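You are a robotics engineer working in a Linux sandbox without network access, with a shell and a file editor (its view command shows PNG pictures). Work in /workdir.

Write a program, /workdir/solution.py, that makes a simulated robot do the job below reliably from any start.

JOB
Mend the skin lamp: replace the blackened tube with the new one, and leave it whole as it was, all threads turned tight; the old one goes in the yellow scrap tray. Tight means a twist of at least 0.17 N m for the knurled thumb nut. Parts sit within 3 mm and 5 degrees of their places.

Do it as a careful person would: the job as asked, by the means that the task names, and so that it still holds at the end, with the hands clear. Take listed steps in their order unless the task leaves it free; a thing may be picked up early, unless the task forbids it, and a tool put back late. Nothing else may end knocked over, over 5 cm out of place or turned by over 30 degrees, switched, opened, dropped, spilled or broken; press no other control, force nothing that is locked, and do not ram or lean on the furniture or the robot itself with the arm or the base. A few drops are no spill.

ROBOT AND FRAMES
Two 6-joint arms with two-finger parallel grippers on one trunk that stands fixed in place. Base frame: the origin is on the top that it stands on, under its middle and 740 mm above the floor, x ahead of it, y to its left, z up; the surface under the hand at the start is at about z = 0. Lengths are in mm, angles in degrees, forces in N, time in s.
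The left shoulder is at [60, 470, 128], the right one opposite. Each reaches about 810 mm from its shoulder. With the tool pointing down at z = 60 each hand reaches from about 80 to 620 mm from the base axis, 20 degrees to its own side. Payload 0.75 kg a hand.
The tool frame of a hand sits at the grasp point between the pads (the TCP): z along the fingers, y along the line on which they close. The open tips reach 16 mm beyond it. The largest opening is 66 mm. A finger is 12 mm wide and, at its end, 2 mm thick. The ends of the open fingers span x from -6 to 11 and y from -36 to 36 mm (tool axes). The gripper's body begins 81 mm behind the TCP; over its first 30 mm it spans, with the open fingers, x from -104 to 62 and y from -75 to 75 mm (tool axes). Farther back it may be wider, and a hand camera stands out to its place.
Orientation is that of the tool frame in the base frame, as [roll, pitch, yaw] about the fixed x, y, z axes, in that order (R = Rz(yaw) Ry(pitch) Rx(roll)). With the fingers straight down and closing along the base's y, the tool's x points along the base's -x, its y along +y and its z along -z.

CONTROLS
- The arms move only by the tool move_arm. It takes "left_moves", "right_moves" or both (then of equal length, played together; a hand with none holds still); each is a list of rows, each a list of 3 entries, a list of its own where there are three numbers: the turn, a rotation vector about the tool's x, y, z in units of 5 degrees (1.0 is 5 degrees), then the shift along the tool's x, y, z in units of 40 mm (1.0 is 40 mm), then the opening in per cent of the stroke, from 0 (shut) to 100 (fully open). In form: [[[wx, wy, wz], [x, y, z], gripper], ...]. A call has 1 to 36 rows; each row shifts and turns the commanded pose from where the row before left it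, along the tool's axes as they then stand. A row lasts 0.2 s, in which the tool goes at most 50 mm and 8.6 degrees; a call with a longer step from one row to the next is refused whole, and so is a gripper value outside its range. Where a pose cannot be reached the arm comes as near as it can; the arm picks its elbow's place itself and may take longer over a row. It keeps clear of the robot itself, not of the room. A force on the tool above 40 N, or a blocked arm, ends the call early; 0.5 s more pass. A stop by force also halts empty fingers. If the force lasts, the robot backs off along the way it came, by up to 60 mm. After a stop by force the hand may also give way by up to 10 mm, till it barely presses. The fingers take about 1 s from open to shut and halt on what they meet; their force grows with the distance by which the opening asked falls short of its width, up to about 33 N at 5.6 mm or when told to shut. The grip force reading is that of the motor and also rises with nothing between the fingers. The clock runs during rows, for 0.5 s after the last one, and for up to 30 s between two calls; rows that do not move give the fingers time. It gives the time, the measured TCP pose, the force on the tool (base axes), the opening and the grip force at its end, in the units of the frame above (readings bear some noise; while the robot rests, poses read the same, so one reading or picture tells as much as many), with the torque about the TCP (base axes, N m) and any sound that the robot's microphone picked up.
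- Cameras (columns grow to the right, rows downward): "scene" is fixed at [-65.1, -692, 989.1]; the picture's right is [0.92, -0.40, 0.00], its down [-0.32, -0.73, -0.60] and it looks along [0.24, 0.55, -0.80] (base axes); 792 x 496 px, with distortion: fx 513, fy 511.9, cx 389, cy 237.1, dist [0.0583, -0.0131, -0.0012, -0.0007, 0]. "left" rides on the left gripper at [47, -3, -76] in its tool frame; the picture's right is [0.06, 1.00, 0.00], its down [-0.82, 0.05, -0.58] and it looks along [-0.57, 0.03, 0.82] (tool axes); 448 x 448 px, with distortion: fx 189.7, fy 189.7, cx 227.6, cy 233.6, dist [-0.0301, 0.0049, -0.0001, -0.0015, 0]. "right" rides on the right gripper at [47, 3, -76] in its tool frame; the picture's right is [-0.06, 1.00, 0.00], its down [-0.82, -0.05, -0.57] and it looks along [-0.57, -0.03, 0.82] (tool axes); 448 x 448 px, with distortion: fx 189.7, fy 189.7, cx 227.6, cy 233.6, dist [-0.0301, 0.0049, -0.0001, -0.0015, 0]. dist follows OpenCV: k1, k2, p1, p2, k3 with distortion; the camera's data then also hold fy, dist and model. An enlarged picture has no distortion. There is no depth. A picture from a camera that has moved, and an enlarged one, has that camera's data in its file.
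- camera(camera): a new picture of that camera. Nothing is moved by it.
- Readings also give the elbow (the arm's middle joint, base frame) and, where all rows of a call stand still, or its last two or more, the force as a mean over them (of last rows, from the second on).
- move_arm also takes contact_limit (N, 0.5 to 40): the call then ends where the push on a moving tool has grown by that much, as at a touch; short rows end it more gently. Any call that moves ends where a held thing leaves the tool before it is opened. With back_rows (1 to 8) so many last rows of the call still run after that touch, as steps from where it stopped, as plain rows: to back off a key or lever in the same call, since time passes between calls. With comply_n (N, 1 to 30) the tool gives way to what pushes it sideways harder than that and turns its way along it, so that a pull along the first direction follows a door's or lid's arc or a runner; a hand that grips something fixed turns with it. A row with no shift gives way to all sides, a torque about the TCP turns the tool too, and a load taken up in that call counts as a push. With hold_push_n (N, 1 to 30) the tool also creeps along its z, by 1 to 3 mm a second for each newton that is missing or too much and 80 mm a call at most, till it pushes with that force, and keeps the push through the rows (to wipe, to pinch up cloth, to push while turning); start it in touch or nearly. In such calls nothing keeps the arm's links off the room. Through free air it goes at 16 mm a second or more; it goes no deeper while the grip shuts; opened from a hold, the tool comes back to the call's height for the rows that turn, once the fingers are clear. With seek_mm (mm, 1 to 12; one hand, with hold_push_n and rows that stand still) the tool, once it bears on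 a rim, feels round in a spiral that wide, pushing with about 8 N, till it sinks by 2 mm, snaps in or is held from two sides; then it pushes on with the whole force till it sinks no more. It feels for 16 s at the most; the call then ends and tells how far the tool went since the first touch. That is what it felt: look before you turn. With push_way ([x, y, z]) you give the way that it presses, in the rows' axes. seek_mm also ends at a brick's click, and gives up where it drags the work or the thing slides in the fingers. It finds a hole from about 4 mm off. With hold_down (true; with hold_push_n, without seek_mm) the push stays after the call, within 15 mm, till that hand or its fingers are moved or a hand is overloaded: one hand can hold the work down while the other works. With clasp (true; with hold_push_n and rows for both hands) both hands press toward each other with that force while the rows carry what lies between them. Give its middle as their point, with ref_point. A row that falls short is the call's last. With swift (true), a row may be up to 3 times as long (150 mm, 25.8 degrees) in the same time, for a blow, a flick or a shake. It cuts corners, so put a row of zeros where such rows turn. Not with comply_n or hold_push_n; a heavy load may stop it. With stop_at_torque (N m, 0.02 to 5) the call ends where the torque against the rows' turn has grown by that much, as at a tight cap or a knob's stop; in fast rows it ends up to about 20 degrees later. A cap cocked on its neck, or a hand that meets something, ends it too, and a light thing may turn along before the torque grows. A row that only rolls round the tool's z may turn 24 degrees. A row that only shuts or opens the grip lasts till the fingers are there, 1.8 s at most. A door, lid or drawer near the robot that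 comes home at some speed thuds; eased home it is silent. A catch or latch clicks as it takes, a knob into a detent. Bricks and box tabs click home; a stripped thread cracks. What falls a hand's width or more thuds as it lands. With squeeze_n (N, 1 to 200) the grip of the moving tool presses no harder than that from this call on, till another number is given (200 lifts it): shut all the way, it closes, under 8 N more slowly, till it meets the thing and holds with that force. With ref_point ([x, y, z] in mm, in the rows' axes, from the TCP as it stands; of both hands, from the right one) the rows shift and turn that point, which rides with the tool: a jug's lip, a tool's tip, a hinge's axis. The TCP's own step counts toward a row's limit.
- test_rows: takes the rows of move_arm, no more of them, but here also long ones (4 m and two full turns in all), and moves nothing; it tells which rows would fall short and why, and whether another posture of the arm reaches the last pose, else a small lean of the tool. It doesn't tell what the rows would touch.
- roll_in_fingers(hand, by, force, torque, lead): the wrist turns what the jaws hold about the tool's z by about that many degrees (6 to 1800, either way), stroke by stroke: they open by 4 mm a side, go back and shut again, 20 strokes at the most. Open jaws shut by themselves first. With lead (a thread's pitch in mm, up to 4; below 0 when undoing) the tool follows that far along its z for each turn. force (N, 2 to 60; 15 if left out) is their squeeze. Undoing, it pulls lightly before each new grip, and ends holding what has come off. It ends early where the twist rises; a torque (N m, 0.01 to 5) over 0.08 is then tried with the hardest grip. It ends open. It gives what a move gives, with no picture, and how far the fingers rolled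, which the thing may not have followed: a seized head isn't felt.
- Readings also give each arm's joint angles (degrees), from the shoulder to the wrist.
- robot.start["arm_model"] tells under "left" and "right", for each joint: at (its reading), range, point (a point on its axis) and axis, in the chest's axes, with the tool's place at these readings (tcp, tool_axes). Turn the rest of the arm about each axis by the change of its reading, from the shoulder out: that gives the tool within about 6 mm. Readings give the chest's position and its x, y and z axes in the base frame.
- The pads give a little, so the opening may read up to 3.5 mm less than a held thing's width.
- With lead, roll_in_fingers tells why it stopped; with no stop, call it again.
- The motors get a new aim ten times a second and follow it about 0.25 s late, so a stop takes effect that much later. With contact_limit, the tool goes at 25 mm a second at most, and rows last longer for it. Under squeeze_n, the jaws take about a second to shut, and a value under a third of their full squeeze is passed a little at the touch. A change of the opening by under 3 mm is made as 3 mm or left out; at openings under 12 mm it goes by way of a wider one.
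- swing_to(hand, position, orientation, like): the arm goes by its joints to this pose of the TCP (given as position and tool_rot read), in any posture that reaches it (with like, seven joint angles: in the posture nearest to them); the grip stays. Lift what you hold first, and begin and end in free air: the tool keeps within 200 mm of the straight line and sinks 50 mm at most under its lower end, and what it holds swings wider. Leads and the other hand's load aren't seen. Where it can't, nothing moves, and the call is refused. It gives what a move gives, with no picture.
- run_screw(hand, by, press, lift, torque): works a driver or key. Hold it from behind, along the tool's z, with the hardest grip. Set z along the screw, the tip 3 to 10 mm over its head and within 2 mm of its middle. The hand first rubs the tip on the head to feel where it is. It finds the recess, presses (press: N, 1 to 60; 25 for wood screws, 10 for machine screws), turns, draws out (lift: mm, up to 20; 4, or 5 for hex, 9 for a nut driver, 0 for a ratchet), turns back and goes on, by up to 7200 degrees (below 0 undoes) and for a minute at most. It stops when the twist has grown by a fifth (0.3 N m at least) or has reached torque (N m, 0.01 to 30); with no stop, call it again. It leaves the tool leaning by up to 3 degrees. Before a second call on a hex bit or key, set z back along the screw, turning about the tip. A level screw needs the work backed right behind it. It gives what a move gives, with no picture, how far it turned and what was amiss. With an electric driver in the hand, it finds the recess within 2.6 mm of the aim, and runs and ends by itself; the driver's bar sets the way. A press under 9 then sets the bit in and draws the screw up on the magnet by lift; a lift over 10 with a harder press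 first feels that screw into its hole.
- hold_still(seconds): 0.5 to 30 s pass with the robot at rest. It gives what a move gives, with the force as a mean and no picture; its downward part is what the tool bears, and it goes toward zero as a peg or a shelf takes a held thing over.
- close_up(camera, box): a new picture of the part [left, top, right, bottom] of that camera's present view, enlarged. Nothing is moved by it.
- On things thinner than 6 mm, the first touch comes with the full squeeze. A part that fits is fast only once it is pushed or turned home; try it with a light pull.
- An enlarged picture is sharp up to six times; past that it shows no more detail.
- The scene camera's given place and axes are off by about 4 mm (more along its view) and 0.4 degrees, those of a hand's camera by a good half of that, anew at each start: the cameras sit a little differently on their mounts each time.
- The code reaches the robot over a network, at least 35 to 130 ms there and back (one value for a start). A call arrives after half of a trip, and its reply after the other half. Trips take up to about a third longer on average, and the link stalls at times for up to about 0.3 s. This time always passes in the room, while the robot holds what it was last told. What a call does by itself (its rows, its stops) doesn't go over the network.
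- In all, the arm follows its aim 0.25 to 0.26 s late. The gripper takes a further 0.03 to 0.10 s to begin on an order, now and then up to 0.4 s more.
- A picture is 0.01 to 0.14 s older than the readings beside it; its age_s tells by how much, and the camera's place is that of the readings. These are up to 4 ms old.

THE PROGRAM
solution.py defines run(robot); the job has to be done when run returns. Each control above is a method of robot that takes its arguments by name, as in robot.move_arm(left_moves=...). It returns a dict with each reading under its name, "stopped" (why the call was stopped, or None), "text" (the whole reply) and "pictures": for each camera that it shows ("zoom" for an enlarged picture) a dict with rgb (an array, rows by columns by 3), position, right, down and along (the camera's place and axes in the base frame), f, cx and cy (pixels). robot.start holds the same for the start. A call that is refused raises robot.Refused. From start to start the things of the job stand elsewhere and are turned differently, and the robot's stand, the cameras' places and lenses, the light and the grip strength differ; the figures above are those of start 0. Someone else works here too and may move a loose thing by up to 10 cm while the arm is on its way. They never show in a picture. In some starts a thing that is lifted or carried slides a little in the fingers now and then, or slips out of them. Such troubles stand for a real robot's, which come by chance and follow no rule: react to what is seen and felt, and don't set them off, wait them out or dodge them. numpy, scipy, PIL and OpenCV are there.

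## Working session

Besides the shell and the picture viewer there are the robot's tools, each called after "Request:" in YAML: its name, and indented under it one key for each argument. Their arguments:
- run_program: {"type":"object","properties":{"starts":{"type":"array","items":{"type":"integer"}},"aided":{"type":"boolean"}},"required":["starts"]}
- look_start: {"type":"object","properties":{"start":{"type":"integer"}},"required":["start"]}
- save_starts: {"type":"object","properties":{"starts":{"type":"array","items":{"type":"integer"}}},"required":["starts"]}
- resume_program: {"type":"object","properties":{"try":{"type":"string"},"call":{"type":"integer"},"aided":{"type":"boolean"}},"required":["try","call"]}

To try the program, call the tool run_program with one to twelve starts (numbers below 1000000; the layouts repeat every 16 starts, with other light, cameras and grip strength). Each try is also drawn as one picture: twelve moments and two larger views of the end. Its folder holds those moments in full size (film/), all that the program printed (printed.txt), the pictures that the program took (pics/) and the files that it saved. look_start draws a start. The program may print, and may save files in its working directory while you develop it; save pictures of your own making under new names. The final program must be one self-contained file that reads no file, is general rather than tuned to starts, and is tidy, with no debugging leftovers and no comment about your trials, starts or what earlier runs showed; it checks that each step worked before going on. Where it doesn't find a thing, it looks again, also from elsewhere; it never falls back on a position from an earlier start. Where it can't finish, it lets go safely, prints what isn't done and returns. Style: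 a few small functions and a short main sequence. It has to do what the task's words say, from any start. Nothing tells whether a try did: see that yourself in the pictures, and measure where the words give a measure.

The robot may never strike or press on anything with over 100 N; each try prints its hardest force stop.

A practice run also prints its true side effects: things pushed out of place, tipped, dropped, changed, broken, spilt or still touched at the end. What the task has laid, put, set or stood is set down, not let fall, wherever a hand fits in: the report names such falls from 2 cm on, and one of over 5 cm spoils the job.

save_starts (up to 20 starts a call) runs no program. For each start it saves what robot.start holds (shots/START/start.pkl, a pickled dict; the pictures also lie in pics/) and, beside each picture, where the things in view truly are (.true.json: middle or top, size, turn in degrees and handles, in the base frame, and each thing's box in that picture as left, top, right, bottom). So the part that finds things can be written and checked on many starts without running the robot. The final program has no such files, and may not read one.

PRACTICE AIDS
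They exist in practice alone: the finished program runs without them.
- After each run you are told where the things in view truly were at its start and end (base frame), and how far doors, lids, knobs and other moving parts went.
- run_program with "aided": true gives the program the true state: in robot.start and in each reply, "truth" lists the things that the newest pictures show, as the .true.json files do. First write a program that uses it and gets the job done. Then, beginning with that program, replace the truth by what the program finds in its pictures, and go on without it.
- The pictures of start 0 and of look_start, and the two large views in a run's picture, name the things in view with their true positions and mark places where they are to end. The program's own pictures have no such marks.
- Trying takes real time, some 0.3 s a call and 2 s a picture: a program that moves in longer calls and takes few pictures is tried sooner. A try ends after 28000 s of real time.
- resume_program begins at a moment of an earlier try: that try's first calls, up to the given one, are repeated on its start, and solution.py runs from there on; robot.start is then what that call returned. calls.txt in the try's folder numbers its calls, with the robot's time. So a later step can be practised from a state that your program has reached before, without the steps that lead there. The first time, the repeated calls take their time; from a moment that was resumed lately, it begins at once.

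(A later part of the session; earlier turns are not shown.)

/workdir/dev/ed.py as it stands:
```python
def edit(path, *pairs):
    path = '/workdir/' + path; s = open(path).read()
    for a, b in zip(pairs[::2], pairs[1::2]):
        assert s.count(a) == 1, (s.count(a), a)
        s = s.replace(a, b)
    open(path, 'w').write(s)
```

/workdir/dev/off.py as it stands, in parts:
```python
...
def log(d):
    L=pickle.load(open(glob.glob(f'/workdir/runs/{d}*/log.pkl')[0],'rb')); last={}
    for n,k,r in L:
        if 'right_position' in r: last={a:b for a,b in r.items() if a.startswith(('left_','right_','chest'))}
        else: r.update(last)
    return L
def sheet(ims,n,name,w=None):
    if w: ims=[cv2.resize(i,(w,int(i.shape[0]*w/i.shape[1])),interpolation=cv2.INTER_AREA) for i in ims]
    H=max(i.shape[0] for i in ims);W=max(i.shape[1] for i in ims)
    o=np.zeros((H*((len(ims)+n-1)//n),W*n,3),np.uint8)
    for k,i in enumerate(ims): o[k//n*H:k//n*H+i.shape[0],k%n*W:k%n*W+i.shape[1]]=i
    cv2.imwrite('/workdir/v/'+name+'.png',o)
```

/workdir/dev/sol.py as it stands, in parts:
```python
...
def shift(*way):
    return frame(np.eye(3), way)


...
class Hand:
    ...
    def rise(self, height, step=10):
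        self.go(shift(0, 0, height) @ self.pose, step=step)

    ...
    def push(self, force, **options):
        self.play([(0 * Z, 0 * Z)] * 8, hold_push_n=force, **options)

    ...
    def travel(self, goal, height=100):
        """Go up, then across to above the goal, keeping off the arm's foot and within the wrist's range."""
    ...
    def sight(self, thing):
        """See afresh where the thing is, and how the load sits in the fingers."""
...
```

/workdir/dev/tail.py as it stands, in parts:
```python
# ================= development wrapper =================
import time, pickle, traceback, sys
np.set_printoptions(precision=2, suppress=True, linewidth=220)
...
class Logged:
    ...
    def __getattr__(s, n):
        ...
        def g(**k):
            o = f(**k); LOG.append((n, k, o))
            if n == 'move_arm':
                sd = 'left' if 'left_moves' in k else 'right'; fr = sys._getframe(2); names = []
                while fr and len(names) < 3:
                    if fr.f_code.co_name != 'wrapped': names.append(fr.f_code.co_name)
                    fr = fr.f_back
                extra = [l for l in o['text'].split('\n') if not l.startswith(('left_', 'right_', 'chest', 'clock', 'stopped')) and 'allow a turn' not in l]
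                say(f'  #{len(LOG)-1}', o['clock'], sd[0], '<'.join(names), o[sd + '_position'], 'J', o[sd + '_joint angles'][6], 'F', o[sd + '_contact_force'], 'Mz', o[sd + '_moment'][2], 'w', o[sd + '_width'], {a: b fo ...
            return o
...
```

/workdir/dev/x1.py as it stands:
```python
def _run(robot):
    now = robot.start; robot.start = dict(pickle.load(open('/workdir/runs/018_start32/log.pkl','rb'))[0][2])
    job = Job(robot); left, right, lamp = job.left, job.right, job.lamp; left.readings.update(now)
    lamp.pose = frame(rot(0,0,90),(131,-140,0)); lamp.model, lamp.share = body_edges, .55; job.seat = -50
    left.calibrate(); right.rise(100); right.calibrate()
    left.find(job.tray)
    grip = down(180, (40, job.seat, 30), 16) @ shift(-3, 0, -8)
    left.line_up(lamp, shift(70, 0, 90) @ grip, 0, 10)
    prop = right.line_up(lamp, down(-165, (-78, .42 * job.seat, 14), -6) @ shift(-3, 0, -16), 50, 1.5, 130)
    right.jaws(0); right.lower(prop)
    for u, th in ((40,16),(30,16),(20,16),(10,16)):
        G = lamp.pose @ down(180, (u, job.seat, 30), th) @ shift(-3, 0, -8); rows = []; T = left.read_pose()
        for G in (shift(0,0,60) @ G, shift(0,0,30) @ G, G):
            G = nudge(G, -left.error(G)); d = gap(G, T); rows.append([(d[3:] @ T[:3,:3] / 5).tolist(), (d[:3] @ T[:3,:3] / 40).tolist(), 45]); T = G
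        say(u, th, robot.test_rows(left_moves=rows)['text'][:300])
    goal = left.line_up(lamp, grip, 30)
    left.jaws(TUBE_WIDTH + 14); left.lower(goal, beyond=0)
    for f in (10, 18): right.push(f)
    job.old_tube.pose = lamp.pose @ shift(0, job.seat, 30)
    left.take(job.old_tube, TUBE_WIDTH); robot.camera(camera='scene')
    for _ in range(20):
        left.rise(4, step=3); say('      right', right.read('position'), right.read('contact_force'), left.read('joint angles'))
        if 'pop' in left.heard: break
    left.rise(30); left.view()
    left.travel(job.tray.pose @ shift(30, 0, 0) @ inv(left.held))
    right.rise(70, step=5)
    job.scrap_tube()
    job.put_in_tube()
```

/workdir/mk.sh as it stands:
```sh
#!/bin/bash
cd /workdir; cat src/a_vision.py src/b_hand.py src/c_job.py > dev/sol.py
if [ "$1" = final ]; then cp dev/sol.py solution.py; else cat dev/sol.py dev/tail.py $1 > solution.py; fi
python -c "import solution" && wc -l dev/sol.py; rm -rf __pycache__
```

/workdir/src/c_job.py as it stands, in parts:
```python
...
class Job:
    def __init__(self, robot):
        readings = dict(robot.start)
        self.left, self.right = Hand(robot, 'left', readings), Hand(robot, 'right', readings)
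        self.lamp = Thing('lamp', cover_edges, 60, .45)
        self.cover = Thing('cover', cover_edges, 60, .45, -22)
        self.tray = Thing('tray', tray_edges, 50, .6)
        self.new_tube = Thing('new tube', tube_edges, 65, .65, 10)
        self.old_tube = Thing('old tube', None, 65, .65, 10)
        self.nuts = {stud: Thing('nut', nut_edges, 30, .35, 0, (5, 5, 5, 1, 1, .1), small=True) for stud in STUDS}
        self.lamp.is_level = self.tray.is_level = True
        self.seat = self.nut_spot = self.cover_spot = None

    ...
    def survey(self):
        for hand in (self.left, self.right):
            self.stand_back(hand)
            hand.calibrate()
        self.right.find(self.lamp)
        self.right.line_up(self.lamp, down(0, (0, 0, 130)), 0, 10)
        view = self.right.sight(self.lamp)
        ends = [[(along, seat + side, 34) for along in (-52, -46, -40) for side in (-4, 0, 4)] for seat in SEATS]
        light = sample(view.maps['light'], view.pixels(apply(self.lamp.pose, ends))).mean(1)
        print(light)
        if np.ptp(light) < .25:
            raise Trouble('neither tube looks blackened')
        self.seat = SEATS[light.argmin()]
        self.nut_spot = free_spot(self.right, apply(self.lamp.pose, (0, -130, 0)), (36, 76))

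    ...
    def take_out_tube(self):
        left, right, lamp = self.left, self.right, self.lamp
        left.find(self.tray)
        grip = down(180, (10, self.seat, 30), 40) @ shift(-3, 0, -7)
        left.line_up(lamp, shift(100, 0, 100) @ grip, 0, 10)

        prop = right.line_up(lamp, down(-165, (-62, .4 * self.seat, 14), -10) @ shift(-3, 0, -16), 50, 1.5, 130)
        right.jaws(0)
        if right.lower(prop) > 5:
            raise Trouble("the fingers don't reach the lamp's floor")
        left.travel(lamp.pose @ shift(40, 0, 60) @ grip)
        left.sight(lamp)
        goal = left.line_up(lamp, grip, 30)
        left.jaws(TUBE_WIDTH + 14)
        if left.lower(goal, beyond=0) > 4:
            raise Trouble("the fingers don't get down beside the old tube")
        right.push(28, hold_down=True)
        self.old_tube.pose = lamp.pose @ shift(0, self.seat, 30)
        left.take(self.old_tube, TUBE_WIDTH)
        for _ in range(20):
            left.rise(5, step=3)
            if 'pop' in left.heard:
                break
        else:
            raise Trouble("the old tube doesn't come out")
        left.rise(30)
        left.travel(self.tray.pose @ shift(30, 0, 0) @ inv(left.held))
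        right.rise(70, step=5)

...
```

```bash
cd /workdir/runs && cut -c1-250 020*/trace.txt | sed 's/stopped in row.*changed.*/TOUCH/' | grep -v "settle\|jaws" | sed -n '/^40 16/,$p'
```

```text
40 16 every row is in reach
30 16 every row is in reach
20 16 left hand would fall short: row 2, 3 (row 2: the arm would meet the other arm; short by 6.0 mm and 0.0 degrees; no clear posture reaches the last pose from here; it does with the tool turned by [-11.0, -10.0, 2.0] degrees about the base axes)
10 16 left hand would fall short: row 2, 3 (row 2: the arm would meet the other arm; short by 22.0 mm and 0.0 degrees; no clear posture reaches the last pose from here; it does with the tool turned by [-11.0, -10.0, 2.0] degrees about the base axes)
  #28 350.9 l go<travel<line_up [181.1, -103.7, 102.5] J -12.9 F [1.3, -2.0, 3.5] Mz -0.03 w 66.0   
  @29 lamp 20 [134.2, -132.5, -0.2, 0.1, -0.4, 87.1] [(419, 0.79), (340, 0.61)] [([132.0, -206.0, 28.0], -90.0, 0)]
  @31 lamp 20 [133.1, -131.9, 0.3, 0.1, 0.2, 87.0] [(382, 0.73), (62, 0.13)] [([132.0, -206.0, 28.0], -90.0, 0)]
  lined lamp [-0.27 -0.94 -1.41  0.12 -0.31 -0.05] tilt [-2.51 -1.43  0.  ] sag -4.4 held [0.0, 0.0, 0.0, 0.0, 0.0, 0.0]
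  #33 357.9 l go<lower<_run [185.3, -96.3, 35.4] J -17.4 F [0.9, -3.2, 3.7] Mz -0.04 w 29.9 {'contact_limit': 6}  
  short 1.3 [-0.07 -0.84  1.29  0.13 -0.12 -0.1 ]
  #34 360.1 r push<_run<run [154.4, -223.6, 30.9] J 134.6 F [-2.3, -6.2, 13.2] Mz 0.01 w 0.0 {'hold_push_n': 10}  
  #35 362.3 r push<_run<run [154.4, -223.6, 30.8] J 134.6 F [-2.8, -7.3, 20.5] Mz 0.03 w 0.0 {'hold_push_n': 18}  
  #38 364.7 l go<rise<_run [185.8, -95.8, 32.7] J -17.6 F [0.4, -0.7, -0.4] Mz -0.01 w 14.3   
      right [ 154.4 -223.6   30.8] [-2.2 -7.1 19.5] [ 76.8  41.7   0.   65.    2.2  59.4 -17.6]
  #39 365.7 l go<rise<_run [185.5, -95.4, 32.7] J -17.5 F [-0.7, 1.7, -5.0] Mz 0.02 w 14.3   
      right [ 154.4 -223.2   30.9] [-2.3 -5.3 17.4] [ 76.8  41.7   0.   64.9   2.2  59.6 -17.5]
  #40 366.7 l go<rise<_run [185.0, -94.3, 32.5] J -17.1 F [-0.2, -1.8, -5.7] Mz 0.11 w 14.3   
      right [ 154.4 -222.5   31. ] [-1.6 -4.1 18.6] [ 76.8  41.7   0.   64.8   2.2  60.1 -17.1]
  #41 367.7 l go<rise<_run [183.7, -92.4, 32.8] J -16.7 F [-2.6, 6.9, -10.3] Mz 0.17 w 14.3   
      right [ 154.3 -221.1   31.1] [-2.6 -1.6 14.3] [ 76.9  41.7   0.   64.7   2.2  60.9 -16.7]
  #42 368.7 l go<rise<_run [182.6, -90.8, 32.9] J -16.4 F [-2.9, 7.9, -13.6] Mz 0.18 w 14.3   
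      right [ 153.9 -219.8   31.1] [-1.8 -1.2 13.2] [ 77.   41.7   0.   64.6   2.2  61.6 -16.4]
  #43 369.7 l go<rise<_run [181.5, -89.5, 33.0] J -16.1 F [-2.6, 5.2, -15.3] Mz 0.2 w 14.3   
      right [ 153.8 -218.8   31.1] [-1.1 -0.1 12.8] [ 77.1  41.7   0.   64.5   2.2  62.2 -16.1]
  #44 370.7 l go<rise<_run [182.8, -90.9, 40.0] J -17.0 F [-0.1, -1.4, -6.3] Mz 0.04 w 14.3   ['heard: pop']
      right [ 153.6 -218.7   31. ] [-1.6  0.7 15.2] [ 77.   41.6   0.   63.4   2.1  63.3 -17. ]
  #45 372.1 l go<rise<_run [182.8, -89.9, 68.2] J -17.0 F [0.2, -1.9, -7.2] Mz 0.03 w 14.3   
  #47 376.8 l go<travel<_run [268.4, 227.9, 102.3] J -57.8 F [6.3, -7.6, -2.3] Mz 0.03 w 14.3   
  #48 380.4 r go<rise<_run [152.1, -227.2, 88.9] J 136.4 F [0.1, 0.4, -6.5] Mz -0.05 w 0.0   
== scrap_tube [] #48
  #49 382.6 l go<travel<line_up [266.1, 204.1, 100.2] J -51.8 F [-2.0, 3.1, 1.9] Mz -0.03 w 14.3   
  @50 tray 20 [253.0, 162.1, -0.6, -1.1, -0.8, 86.7] [(89, 0.86), (66, 0.73)] [([254.0, 160.0, 14.0], -90.0, 0)]
  @53 tray 20 [252.0, 163.6, 1.0, -0.4, 0.7, 86.5] [(86, 0.91), (3, 0.03)] [([254.0, 160.0, 14.0], -90.0, 0)]
  lined tray [-0.87  0.01 -0.66  0.04 -0.69 -0.05] tilt [-1.55 -0.24  0.  ] sag -5.0 held [-35.6, -0.4, 17.6, -15.8, -0.1, -0.2]
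  #54 392.5 l go<lower<scrap_tube [258.7, 200.4, 19.5] J -59.0 F [0.8, -1.4, -0.2] Mz 0.1 w 14.3 {'contact_limit': 6} TOUCH
  #55 393.9 l go<lower<scrap_tube [257.7, 201.5, 19.5] J -58.8 F [1.2, -1.5, -0.9] Mz 0.13 w 14.3 {'contact_limit': 6} TOUCH
  short 5.3 [ 1.73 -1.39  5.34 -0.11  0.    0.46]
  #57 397.3 l go<rise<release [253.5, 206.8, 53.8] J -54.8 F [0.6, -0.8, -7.2] Mz 0.08 w 24.2   
== stand_back [] #57
  #58 403.9 l go<travel<stand_back [296.5, 472.5, 315.6] J -1.1 F [-5.6, -0.4, -8.3] Mz -0.06 w 24.2   
== put_in_tube [] #58
== pick_tube [] #58
  #59 409.5 r go<travel<look_down [170.0, -161.0, 320.4] J 70.4 F [-2.5, -9.1, -8.3] Mz -0.02 w 66.0   
  @60 new tube 300 None [(78, 0.75), (52, 0.5)] [([300.0, -514.0, 10.0], 135.0, 8)]
  #61 414.5 r go<travel<look_down [299.5, -464.6, 318.9] J -0.4 F [-7.3, 0.2, -6.0] Mz 0.01 w 66.0   
  @62 new tube 300 [299.4, -509.8, 8.6, -2.7, 0.0, 136.6] [(100, 0.96), (64, 0.62)] [([300.0, -514.0, 10.0], 135.0, 8)]
  #64 420.3 r go<travel<line_up [306.0, -513.0, 105.2] J 32.8 F [1.2, -0.3, 3.8] Mz 0.01 w 66.0   
  @65 new tube 20 [299.5, -511.2, 9.4, 1.6, 0.0, -45.0] [(101, 0.97), (75, 0.72)] [([300.0, -514.0, 10.0], 135.0, 8)]
  @67 new tube 20 [299.9, -511.0, 9.3, 1.1, 0.0, -45.1] [(103, 0.99), (78, 0.75)] [([300.0, -514.0, 10.0], 135.0, 8)]
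  lined new tube [ 0.64  1.12 -2.6  -0.22 -0.37  0.52] tilt [-1.66 -0.68  0.  ] sag 0.6 held [0.0, 0.0, 0.0, 0.0, 0.0, 0.0]
  @68 new tube 20 [299.8, -511.3, 9.4, 0.8, 0.0, -45.0] [(101, 0.97), (79, 0.76)] [([300.0, -514.0, 10.0], 135.0, 8)]
  @74 new tube 20 [300.1, -511.6, 10.2, -0.1, 0.0, -45.3] [(102, 0.98), (92, 0.88)] [([300.0, -514.0, 10.0], 135.0, 8)]
  @76 new tube 20 [300.2, -511.5, 10.5, -0.3, 0.0, -45.4] [(102, 0.98), (91, 0.88)] [([300.0, -514.0, 10.0], 135.0, 8)]
  lined new tube [-0.2  -0.09 -1.85 -0.02 -0.01 -0.06] tilt [-1.66 -0.68  0.  ] sag 0.6 held [0.0, 0.0, 0.0, 0.0, 0.0, 0.0]
  #78 439.1 r go<lower<pick_tube [306.2, -517.4, 16.8] J 31.5 F [0.5, -0.1, 4.7] Mz 0.05 w 29.9 {'contact_limit': 6}  
  short -2.3 [ 1.1  -0.89 -2.25 -0.09  0.06 -0.16]
  #80 442.5 r go<rise<pick_tube [300.8, -515.1, 49.1] J 32.5 F [-0.5, 0.0, -7.7] Mz -0.01 w 14.1   
  #81 448.5 r go<travel<line_up [187.3, -131.1, 95.7] J -16.7 F [-2.9, -8.8, -2.1] Mz -0.07 w 14.1   
  @82 new tube 10 None [(57, 0.7), (8, 0.11)] [([188.0, -134.0, 89.0], -94.0, 5)]
  @82 lamp 20 [127.8, -137.7, 0.6, -0.2, -0.8, 91.7] [(273, 0.64), (193, 0.4)] [([131.0, -201.0, 28.0], -89.0, 0)]
  @87 new tube 10 [176.6, -134.3, 53.7, -0.5, 0.2, 91.4] [(76, 0.93), (23, 0.42)] [([177.0, -130.0, 55.0], -89.0, 5)]
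  @87 lamp 20 [127.4, -137.6, -0.6, -0.2, 0.3, 91.4] [(237, 0.79), (79, 0.31)] [([131.0, -201.0, 28.0], -89.0, 0)]
  @89 new tube 10 [177.5, -136.5, 50.5, -0.2, -0.2, 91.1] [(76, 0.94), (10, 0.16)] [([178.0, -132.0, 50.0], -89.0, 5)]
  @89 lamp 20 [128.0, -137.3, 0.1, -0.0, 0.1, 91.3] [(231, 0.81), (53, 0.19)] [([131.0, -201.0, 28.0], -89.0, 0)]
  lined lamp [-0.57 -0.34 -1.54 -0.21 -0.29 -0.23] tilt [-1.15 -0.87  0.  ] sag 1.1 held [7.5, 0.0, 5.4, 0.8, -0.3, -180.0]
  #90 462.2 r go<lower<put_in_tube [178.0, -130.7, 36.5] J -22.0 F [-1.1, -7.1, -1.6] Mz 0.03 w 14.3 {'contact_limit': 6} TOUCH
  short -0.0 [ 0.13 -2.04 -0.04 -0.33 -0.1   0.17]
  #92 466.1 r go<rise<release [177.2, -132.7, 69.5] J -21.9 F [0.1, 1.1, -6.7] Mz 0.02 w 26.4   
  #94 470.7 r go<travel<line_up [129.0, -132.4, 105.4] J -14.1 F [2.0, 7.2, -2.1] Mz 0.02 w 66.0   
  @95 lamp 20 [126.4, -139.0, -1.0, 0.1, 0.6, 91.6] [(428, 0.77), (74, 0.17)] [([130.0, -202.0, 28.0], -89.0, 0)]
  @98 lamp 20 [127.4, -138.6, 0.5, 0.3, 0.1, 91.5] [(430, 0.78), (83, 0.17)] [([130.0, -202.0, 28.0], -89.0, 0)]
  lined lamp [-0.19 -0.09 -0.32 -0.13  0.04  0.22] tilt [-1.95 -0.73  0.  ] sag 0.5 held [0.0, 0.0, 0.0, 0.0, 0.0, 0.0]
```

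```bash
cd /workdir/dev && grep -n heard ../runs/020*/trace.txt | sed 's/stopped in.*got//' | cut -c1-260; python - <<'E'
from ed import edit
edit('src/c_job.py',"(10, self.seat, 30), 40) @ shift(-3, 0, -7)","(40, self.seat, 30), 16) @ shift(-3, 0, -8)",
"shift(100, 0, 100) @ grip","shift(70, 0, 90) @ grip",
"(-62, .4 * self.seat, 14), -10)","(-78, .42 * self.seat, 14), -7)",
"""        left.travel(lamp.pose @ shift(40, 0, 60) @ grip)
        left.sight(lamp)
""","",
"        right.push(28, hold_down=True)\n","        for force in (10, 18, 22):\n            right.push(force)\n",
"left.rise(5, step=3)","left.rise(4, step=3)",
"        print(light)\n","",
"tube_edges, 65, .65, 10)","tube_edges, 50, .65, 10)")
edit('dev/tail.py',"(o['stopped'] or '')[:150]","re.sub(r'stopped in (row \\d+) .*?: (.{30}).*', r'\\1 \\2', o['stopped'] or '')","import time, pickle","import re, time, pickle")
E
../mk.sh
```

```text
52:  #44 370.7 l go<rise<_run [182.8, -90.9, 40.0] J -17.0 F [-0.1, -1.4, -6.3] Mz 0.04 w 14.3   ['heard: pop']
111:  #90 462.2 r go<lower<put_in_tube [178.0, -130.7, 36.5] J -22.0 F [-1.1, -7.1, -1.6] Mz 0.03 w 14.3 {'contact_limit': 6} stopped in row 10 (right hand): the force on the tool changed by as much as was asked; the commanded pose now lies on the row's line, 
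781 dev/sol.py
```

Request:
run_program:
  starts: [33,34,35,36,37,38,39,40]
  aided: true

```text
start 33: the program ran to its end; ended at 811 s after 446 calls; force stops 0; side effects: none; picture: runs/021_start33/film.png
truly, at the start (base frame, mm): lamp front cover middle [134.0, -130.0, 43.0], turned -90.0 degrees; white tube middle [84.0, -130.0, 30.0], turned -90.0 degrees; new tube middle [304.0, -340.0, 8.0], turned -91.0 degrees; knurled thumb nut middle [134.0, -43.0, 53.0], turned -90.0 degrees; knurled thumb nut middle [134.0, -217.0, 53.0], turned -90.0 degrees; blackened tube middle [184.0, -130.0, 30.0], turned -90.0 degrees; yellow scrap tray top [254.0, 160.0, 4.0], turned -90.0 degrees; lens tissue box middle [559.0, 420.0, 25.0], turned -79.0 degrees; tube packing rest middle [254.0, -470.0, 10.0], turned -90.0 degrees; leaflet middle [442.0, -153.0, 133.0], turned -86.0 degrees; yellow scrap tray middle [254.0, 160.0, 14.0], turned -90.0 degrees; skin lamp body middle [134.0, -198.0, 28.0], turned -90.0 degrees; drying beads tub middle [559.0, 800.0, 45.0], turned -102.0 degrees
truly, at the end (base frame, mm): lamp front cover middle [119.0, -147.0, 43.0], turned -86.0 degrees; white tube middle [69.0, -150.0, 30.0], turned -86.0 degrees; new tube middle [168.0, -143.0, 30.0], turned -86.0 degrees; knurled thumb nut middle [112.0, -60.0, 53.0], turned 45.0 degrees; knurled thumb nut middle [125.0, -233.0, 53.0], turned -163.0 degrees; blackened tube middle [255.0, 165.0, 12.0], turned -90.0 degrees; yellow scrap tray top [255.0, 162.0, 4.0], turned -91.0 degrees; tube packing rest middle [254.0, -470.0, 10.0], turned -90.0 degrees; lens tissue box middle [559.0, 420.0, 25.0], turned -79.0 degrees; leaflet middle [442.0,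 -153.0, 133.0], turned -86.0 degrees; yellow scrap tray middle [255.0, 162.0, 14.0], turned -91.0 degrees
calls 446 real 756

start 34: the program ran to its end; ended at 815 s after 416 calls; force stops 0; side effects: none; picture: runs/021_start34/film.png
truly, at the start (base frame, mm): lamp front cover middle [134.0, -130.0, 43.0], turned -90.0 degrees; white tube middle [84.0, -130.0, 30.0], turned -90.0 degrees; new tube middle [313.0, -467.0, 11.0], turned 177.0 degrees; knurled thumb nut middle [134.0, -43.0, 53.0], turned -90.0 degrees; knurled thumb nut middle [134.0, -217.0, 53.0], turned -90.0 degrees; blackened tube middle [184.0, -130.0, 30.0], turned -90.0 degrees; yellow scrap tray top [254.0, 160.0, 4.0], turned -90.0 degrees; yellow scrap tray middle [254.0, 160.0, 14.0], turned -90.0 degrees; leaflet middle [463.0, -195.0, 133.0], turned -78.0 degrees; skin lamp body middle [134.0, -198.0, 28.0], turned -90.0 degrees; tube packing rest middle [269.0, -473.0, 10.0], turned -99.0 degrees
truly, at the end (base frame, mm): lamp front cover middle [137.0, -133.0, 43.0], turned -95.0 degrees; white tube middle [87.0, -129.0, 30.0], turned -95.0 degrees; new tube middle [187.0, -137.0, 30.0], turned -95.0 degrees; knurled thumb nut middle [144.0, -47.0, 53.0], turned 19.0 degrees; knurled thumb nut middle [130.0, -220.0, 53.0], turned 178.0 degrees; blackened tube middle [257.0, 163.0, 12.0], turned -89.0 degrees; yellow scrap tray top [250.0, 160.0, 4.0], turned -89.0 degrees; tube packing rest middle [269.0, -473.0, 10.0], turned -99.0 degrees; lens tissue box middle [559.0, 420.0, 25.0], turned -79.0 degrees; leaflet middle [463.0, -195.0, 133.0], turned -78.0 degrees; yellow scrap tray middle [250.0, 160.0, 14.0], turned -89.0 degrees
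calls 416 real 761

start 35: the program ran to its end; ended at 888 s after 469 calls; force stops 0; side effects: none; picture: runs/021_start35/film.png
truly, at the start (base frame, mm): lamp front cover middle [134.0, -130.0, 43.0], turned -90.0 degrees; white tube middle [84.0, -130.0, 30.0], turned -90.0 degrees; new tube middle [350.0, -445.0, 8.0], turned -61.0 degrees; knurled thumb nut middle [134.0, -43.0, 53.0], turned -90.0 degrees; knurled thumb nut middle [134.0, -217.0, 53.0], turned -90.0 degrees; blackened tube middle [184.0, -130.0, 30.0], turned -90.0 degrees; yellow scrap tray top [254.0, 160.0, 4.0], turned -90.0 degrees; lens tissue box middle [559.0, 420.0, 25.0], turned -79.0 degrees; tube packing rest middle [254.0, -470.0, 10.0], turned -90.0 degrees; yellow scrap tray middle [254.0, 160.0, 14.0], turned -90.0 degrees; drying beads tub middle [559.0, 800.0, 45.0], turned -102.0 degrees; leaflet middle [443.0, -125.0, 133.0], turned -97.0 degrees
truly, at the end (base frame, mm): lamp front cover middle [129.0, -139.0, 43.0], turned -91.0 degrees; white tube middle [79.0, -139.0, 30.0], turned -90.0 degrees; new tube middle [179.0, -139.0, 30.0], turned 90.0 degrees; knurled thumb nut middle [129.0, -52.0, 53.0], turned 21.0 degrees; knurled thumb nut middle [129.0, -226.0, 53.0], turned -179.0 degrees; blackened tube middle [254.0, 164.0, 12.0], turned -88.0 degrees; tube packing rest middle [254.0, -470.0, 10.0], turned -90.0 degrees; lens tissue box middle [559.0, 420.0, 25.0], turned -79.0 degrees; yellow scrap tray middle [250.0, 160.0, 14.0], turned -89.0 degrees; leaflet middle [443.0, -125.0, 133.0], turned -97.0 degrees
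calls 469 real 806

start 36: the program ran to its end; ended at 247 s after 132 calls; force stops 0; side effects: none; picture: runs/021_start36/film.png
truly, at the start (base frame, mm): lamp front cover middle [134.0, -130.0, 43.0], turned -90.0 degrees; white tube middle [84.0, -130.0, 30.0], turned -90.0 degrees; new tube middle [296.0, -231.0, 8.0], turned -109.0 degrees; knurled thumb nut middle [134.0, -43.0, 53.0], turned -90.0 degrees; knurled thumb nut middle [134.0, -217.0, 53.0], turned -90.0 degrees; blackened tube middle [184.0, -130.0, 30.0], turned -90.0 degrees; yellow scrap tray top [254.0, 160.0, 4.0], turned -90.0 degrees; leaflet middle [474.0, -89.0, 133.0], turned -95.0 degrees; tube packing rest middle [254.0, -470.0, 10.0], turned -90.0 degrees; yellow scrap tray middle [254.0, 160.0, 14.0], turned -90.0 degrees; skin lamp body middle [134.0, -197.0, 28.0], turned -90.0 degrees
truly, at the end (base frame, mm): lamp front cover middle [135.0, -135.0, 43.0], turned -89.0 degrees; white tube middle [85.0, -136.0, 30.0], turned -90.0 degrees; new tube middle [341.0, -247.0, 8.0], turned -109.0 degrees; knurled thumb nut middle [277.0, -46.0, 8.0], turned -159.0 degrees; knurled thumb nut middle [312.0, -118.0, 12.0], turned 161.0 degrees; blackened tube middle [185.0, -135.0, 30.0], turned -90.0 degrees; yellow scrap tray top [254.0, 160.0, 4.0], turned -90.0 degrees; skin lamp body middle [135.0, -203.0, 28.0], turned -90.0 degrees; leaflet middle [475.0, -89.0, 133.0], turned -95.0 degrees; yellow scrap tray middle [254.0, 160.0, 14.0], turned -90.0 degrees; tube packing rest middle [254.0, -470.0, 10.0], turned -90.0 degrees; lens tissue box middle [559.0, 420.0, 25.0], turned -79.0 degrees
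EXC Trouble('the nut slipped out of the fingers') ['take_off_nut', 'set_down', 'travel', 'go', 'play']
calls 132 real 235

start 37: the program ran to its end; ended at 287 s after 152 calls; force stops 0; side effects: none; picture: runs/021_start37/film.png
truly, at the start (base frame, mm): lamp front cover middle [134.0, -130.0, 43.0], turned -90.0 degrees; white tube middle [84.0, -130.0, 30.0], turned -90.0 degrees; new tube middle [265.0, -341.0, 8.0], turned 86.0 degrees; knurled thumb nut middle [134.0, -43.0, 53.0], turned -90.0 degrees; knurled thumb nut middle [134.0, -217.0, 53.0], turned -90.0 degrees; blackened tube middle [184.0, -130.0, 30.0], turned -90.0 degrees; yellow scrap tray top [254.0, 160.0, 4.0], turned -90.0 degrees; lens tissue box middle [559.0, 420.0, 25.0], turned -79.0 degrees; leaflet middle [452.0, -223.0, 133.0], turned -102.0 degrees; tube packing rest middle [219.0, -477.0, 10.0], turned -98.0 degrees; skin lamp body middle [134.0, -198.0, 28.0], turned -90.0 degrees; yellow scrap tray middle [254.0, 160.0, 14.0], turned -90.0 degrees; drying beads tub middle [559.0, 800.0, 45.0], turned -102.0 degrees
truly, at the end (base frame, mm): lamp front cover middle [129.0, -141.0, 43.0], turned -87.0 degrees; white tube middle [80.0, -143.0, 30.0], turned -87.0 degrees; new tube middle [265.0, -341.0, 8.0], turned 86.0 degrees; knurled thumb nut middle [272.0, -99.0, 8.0], turned -160.0 degrees; knurled thumb nut middle [268.0, -184.0, 8.0], turned 117.0 degrees; blackened tube middle [180.0, -137.0, 30.0], turned -87.0 degrees; yellow scrap tray top [254.0, 160.0, 4.0], turned -90.0 degrees; skin lamp body middle [133.0, -207.0, 28.0], turned -87.0 degrees; leaflet middle [452.0, -223.0, 133.0], turned -102.0 degrees; yellow scrap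 tray middle [254.0, 160.0, 14.0], turned -90.0 degrees; tube packing rest middle [219.0, -477.0, 10.0], turned -98.0 degrees; lens tissue box middle [559.0, 420.0, 25.0], turned -79.0 degrees
EXC Trouble('the cover slipped out of the fingers') ['take_off_cover', 'set_down', 'travel', 'go', 'play']
calls 152 real 265

start 38: the program ran to its end; ended at 477 s after 245 calls; force stops 0; side effects: w lamp tube new is still touched; picture: runs/021_start38/film.png
truly, at the start (base frame, mm): lamp front cover middle [134.0, -130.0, 43.0], turned -90.0 degrees; white tube middle [84.0, -130.0, 30.0], turned -90.0 degrees; new tube middle [337.0, -359.0, 11.0], turned -17.0 degrees; knurled thumb nut middle [134.0, -43.0, 53.0], turned -90.0 degrees; knurled thumb nut middle [134.0, -217.0, 53.0], turned -90.0 degrees; blackened tube middle [184.0, -130.0, 30.0], turned -90.0 degrees; yellow scrap tray top [254.0, 160.0, 4.0], turned -90.0 degrees; lens tissue box middle [559.0, 420.0, 25.0], turned -79.0 degrees; tube packing rest middle [372.0, -406.0, 10.0], turned -124.0 degrees; yellow scrap tray middle [254.0, 160.0, 14.0], turned -90.0 degrees; drying beads tub middle [559.0, 800.0, 45.0], turned -102.0 degrees; leaflet middle [480.0, -68.0, 133.0], turned -101.0 degrees; skin lamp body middle [134.0, -198.0, 28.0], turned -90.0 degrees
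truly, at the end (base frame, mm): lamp front cover middle [283.0, -738.0, 22.0], turned -91.0 degrees; white tube middle [79.0, -136.0, 30.0], turned -88.0 degrees; new tube middle [189.0, -138.0, 96.0], turned 91.0 degrees; knurled thumb nut middle [278.0, -86.0, 8.0], turned -166.0 degrees; knurled thumb nut middle [276.0, -167.0, 8.0], turned -163.0 degrees; blackened tube middle [253.0, 162.0, 12.0], turned -90.0 degrees; yellow scrap tray top [258.0, 159.0, 4.0], turned -91.0 degrees; skin lamp body middle [131.0, -202.0, 28.0], turned -88.0 degrees; leaflet middle [480.0, -68.0, 133.0], turned -101.0 degrees; yellow scrap tray middle [258.0, 159.0, 14.0], turned -91.0 degrees; tube packing rest middle [372.0, -406.0, 10.0], turned -123.0 degrees; lens tissue box middle [559.0, 420.0, 25.0], turned -79.0 degrees
EXC Trouble("the lamp isn't where it was") ['put_in_tube', 'line_up', 'sight']
calls 245 real 431

start 39: the program ran to its end; ended at 350 s after 185 calls; force stops 0; side effects: w lamp body is still touched; picture: runs/021_start39/film.png
truly, at the start (base frame, mm): lamp front cover middle [134.0, -130.0, 43.0], turned -90.0 degrees; white tube middle [84.0, -130.0, 30.0], turned -90.0 degrees; new tube middle [298.0, -407.0, 12.0], turned -154.0 degrees; knurled thumb nut middle [134.0, -43.0, 53.0], turned -90.0 degrees; knurled thumb nut middle [134.0, -217.0, 53.0], turned -90.0 degrees; blackened tube middle [184.0, -130.0, 30.0], turned -90.0 degrees; yellow scrap tray top [254.0, 160.0, 4.0], turned -90.0 degrees; tube packing rest middle [315.0, -374.0, 10.0], turned -93.0 degrees; leaflet middle [494.0, -112.0, 133.0], turned -81.0 degrees; yellow scrap tray middle [254.0, 160.0, 14.0], turned -90.0 degrees; skin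 lamp body middle [134.0, -198.0, 28.0], turned -90.0 degrees
truly, at the end (base frame, mm): lamp front cover middle [300.0, -733.0, 22.0], turned -86.0 degrees; white tube middle [83.0, -137.0, 30.0], turned -89.0 degrees; new tube middle [298.0, -407.0, 12.0], turned -154.0 degrees; knurled thumb nut middle [275.0, -96.0, 8.0], turned -149.0 degrees; knurled thumb nut middle [275.0, -177.0, 8.0], turned -162.0 degrees; blackened tube middle [183.0, -136.0, 30.0], turned -89.0 degrees; skin lamp body middle [133.0, -204.0, 28.0], turned -89.0 degrees; tube packing rest middle [315.0, -374.0, 10.0], turned -93.0 degrees; yellow scrap tray middle [254.0, 160.0, 14.0], turned -90.0 degrees; leaflet middle [494.0, -112.0, 133.0], turned -81.0 degrees
EXC Trouble("the fingers don't get down beside the old tube") ['take_out_tube']
calls 185 real 309

start 40: the program ran to its end; ended at 286 s after 152 calls; force stops 0; side effects: none; picture: runs/021_start40/film.png
truly, at the start (base frame, mm): lamp front cover middle [134.0, -130.0, 43.0], turned -90.0 degrees; white tube middle [84.0, -130.0, 30.0], turned -90.0 degrees; new tube middle [350.0, -358.0, 10.0], turned 24.0 degrees; knurled thumb nut middle [134.0, -43.0, 53.0], turned -90.0 degrees; knurled thumb nut middle [134.0, -217.0, 53.0], turned -90.0 degrees; blackened tube middle [184.0, -130.0, 30.0], turned -90.0 degrees; yellow scrap tray top [254.0, 160.0, 4.0], turned -90.0 degrees; lens tissue box middle [559.0, 420.0, 25.0], turned -79.0 degrees; tube packing rest middle [266.0, -400.0, 10.0], turned -79.0 degrees; skin lamp body middle [134.0, -198.0, 28.0], turned -90.0 degrees; yellow scrap tray middle [254.0, 160.0, 14.0], turned -90.0 degrees; leaflet middle [495.0, -86.0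, 133.0], turned -89.0 degrees; drying beads tub middle [559.0, 800.0, 45.0], turned -102.0 degrees
truly, at the end (base frame, mm): lamp front cover middle [133.0, -138.0, 43.0], turned -89.0 degrees; white tube middle [83.0, -139.0, 30.0], turned -89.0 degrees; new tube middle [350.0, -358.0, 10.0], turned 24.0 degrees; knurled thumb nut middle [282.0, -89.0, 8.0], turned -162.0 degrees; knurled thumb nut middle [280.0, -168.0, 8.0], turned -165.0 degrees; blackened tube middle [183.0, -138.0, 30.0], turned -89.0 degrees; yellow scrap tray top [254.0, 160.0, 4.0], turned -90.0 degrees; skin lamp body middle [134.0, -206.0, 28.0], turned -89.0 degrees; tube packing rest middle [266.0, -400.0, 10.0], turned -79.0 degrees; yellow scrap tray middle [254.0, 160.0, 14.0], turned -90.0 degrees; leaflet middle [495.0, -86.0, 133.0], turned -89.0 degrees; lens tissue box middle [559.0, 420.0, 25.0], turned -79.0 degrees
EXC Trouble('the cover slipped out of the fingers') ['take_off_cover', 'set_down', 'travel', 'go', 'play']
calls 152 real 258
```

```bash
cd /workdir/runs && for s in 36 37 40 38 39; do echo "--- $s"; grep -B7 TROUBLE 021_start$s/trace.txt | cut -c1-230; done; cd ../dev; python -c "
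from off import *
for s in (36,37): print(log(f'021_start{s}')[-1][2]['stopped'])
ims=[cv2.imread(f'../runs/021_start{s}/film.png')[600:] for s in (36,37,38,39)]
sheet(ims,1,'a')"
```

```text
--- 36
  #126 234.7 r roll<jaws<grip [135.8, -221.5, 66.0] J 134.7 F [0.0, 2.0, 4.8] Mz -0.03 w 23.8   
  #127 237.7 r roll<stroke<take_off_nut [137.1, -222.1, 66.1] J -135.4 F [0.9, 0.8, 2.1] Mz 0.08 w 23.8   
  #128 238.6 r roll<jaws<take_off_nut [136.4, -222.0, 66.1] J -135.5 F [-0.2, -1.0, 1.5] Mz -0.02 w 33.8   
  #129 240.4 r roll<take_off_nut<run [136.2, -222.6, 66.0] J -14.4 F [2.2, 3.6, 1.7] Mz -0.04 w 33.8   
  #130 241.4 r roll<jaws<grip [136.3, -222.7, 66.0] J -14.2 F [-0.1, -1.7, 1.0] Mz -0.02 w 22.9   
  #131 243.4 r go<rise<take_off_nut [135.3, -225.6, 85.2] J -14.3 F [0.2, 1.0, -7.2] Mz 0.04 w 22.9   
  #132 246.9 r go<travel<set_down [269.8, -129.0, 95.2] J -31.9 F [-1.5, -2.3, -0.6] Mz -0.01 w 0.0  row 12 the held thing left the tool;  
!! TROUBLE ('the nut slipped out of the fingers',) #132
--- 37
  @148 cover 20 [132.6, -144.9, -0.3, 0.2, -0.1, 91.0] [(295, 0.74), (39, 0.09)] [([130.0, -137.0, 43.0], -87.0, 0)]
  lined cover [ 0.14 -0.37  0.9   0.08 -0.22 -0.1 ] tilt [-1.2  -1.06  0.  ] sag 0.6 held [0.0, 0.0, 0.0, 0.0, 0.0, 0.0]
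  #149 280.7 r go<lower<pick_cover [132.9, -141.7, 65.3] J -14.9 F [-0.4, 1.4, 4.6] Mz 0.04 w 65.6 {'contact_limit': 6}  
  short 0.0 [ 0.44  0.43  0.    0.18 -0.02  0.  ]
  #150 282.4 r roll<jaws<grip [132.4, -141.7, 65.2] J -15.2 F [-2.8, -6.8, 2.4] Mz 0.0 w 47.4   
  #151 285.4 r go<rise<pick_cover [131.3, -144.8, 96.4] J -15.1 F [0.7, 1.6, -8.1] Mz -0.02 w 47.4   
  #152 287.1 r go<travel<set_down [131.0, -146.2, 136.2] J -14.6 F [-1.3, -6.3, -1.6] Mz 0.01 w 0.0  row 5 the held thing left the tool;  
!! TROUBLE ('the cover slipped out of the fingers',) #152
--- 40
  @148 cover 20 [130.6, -128.5, -0.2, 0.1, -0.1, 91.1] [(292, 0.73), (71, 0.2)] [([133.0, -135.0, 43.0], -89.0, 0)]
  lined cover [ 0.76 -0.22 -1.35  0.01 -0.76 -0.23] tilt [0.83 1.53 0.  ] sag 1.5 held [0.0, 0.0, 0.0, 0.0, 0.0, 0.0]
  #149 279.5 r go<lower<pick_cover [130.3, -125.4, 66.1] J -11.5 F [0.2, 0.8, 4.5] Mz 0.08 w 66.0 {'contact_limit': 6}  
  short -0.1 [-0.14  0.18 -0.15 -0.1   0.04 -0.03]
  #150 281.2 r roll<jaws<grip [130.7, -125.4, 65.4] J -12.1 F [1.5, 3.4, 6.9] Mz 0.03 w 47.4   
  #151 284.2 r go<rise<pick_cover [130.4, -128.2, 97.7] J -11.9 F [0.0, 1.0, -8.7] Mz 0.02 w 47.4   
  #152 286.0 r go<travel<set_down [131.2, -128.5, 138.9] J -12.3 F [-0.7, -3.4, -0.8] Mz -0.03 w 0.0  row 5 the held thing left the tool;  
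!! TROUBLE ('the cover slipped out of the fingers',) #152
--- 38
  short -1.7 [ 0.41 -0.6  -1.65  0.08  0.29 -0.16]
  #242 468.7 r roll<jaws<grip [337.1, -364.4, 16.8] J 40.9 F [4.8, 1.4, 1.1] Mz 0.07 w 14.2   
  #243 471.1 r go<rise<pick_tube [332.6, -365.1, 52.2] J 40.3 F [1.2, 1.3, -8.0] Mz 0.04 w 14.2   
  #244 476.6 r go<travel<line_up [189.7, -139.1, 102.0] J -22.1 F [-3.6, -9.1, -2.5] Mz 0.02 w 14.2   
  @245 new tube 10 [190.1, -141.7, 97.0, -1.8, -1.3, 92.0] [(64, 0.77), (18, 0.29)] [([189.0, -138.0, 96.0], 91.0, 19)]
  @245 lamp 20 None [(208, 0.53), (165, 0.46)] [([131.0, -202.0, 28.0], -88.0, 0)]
  @245 lamp 130 None [(208, 0.53), (158, 0.33)] [([131.0, -202.0, 28.0], -88.0, 0)]
!! TROUBLE ("the lamp isn't where it was",) #245
--- 39
  #181 345.1 l go<settle<line_up [180.6, -98.7, 65.5] J -12.0 F [2.4, -8.1, 3.4] Mz -0.03 w 66.0   
  #182 347.0 l go<settle<line_up [181.2, -99.8, 68.1] J -12.1 F [1.8, -9.5, 2.1] Mz 0.0 w 66.0   
  @183 lamp 20 [131.9, -140.6, 0.2, -0.1, 0.1, 91.1] [(341, 0.66), (60, 0.13)] [([133.0, -204.0, 28.0], -89.0, 0)]
  lined lamp [-0.1   0.38 -1.28  0.21 -0.05  0.04] tilt [-1.89  0.07  0.  ] sag 0.9 held [0.0, 0.0, 0.0, 0.0, 0.0, 0.0]
  #184 348.5 l roll<jaws<take_out_tube [181.3, -99.6, 67.7] J -12.2 F [0.3, -0.5, 0.3] Mz 0.02 w 30.0   
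  #185 349.6 l go<lower<take_out_tube [181.5, -99.5, 67.1] J -12.2 F [-2.3, 4.0, -1.1] Mz -0.02 w 30.0 {'contact_limit': 6} row 3 the force on the tool changed  
  short 27.7 [ 0.2   0.68 27.72  0.1   0.04  0.01]
!! TROUBLE ("the fingers don't get down beside the old tube",) #185
stopped in row 12 (right hand): the held thing left the tool; the commanded pose is now the measured one
stopped in row 5 (right hand): the held thing left the tool; the commanded pose is now the measured one
```

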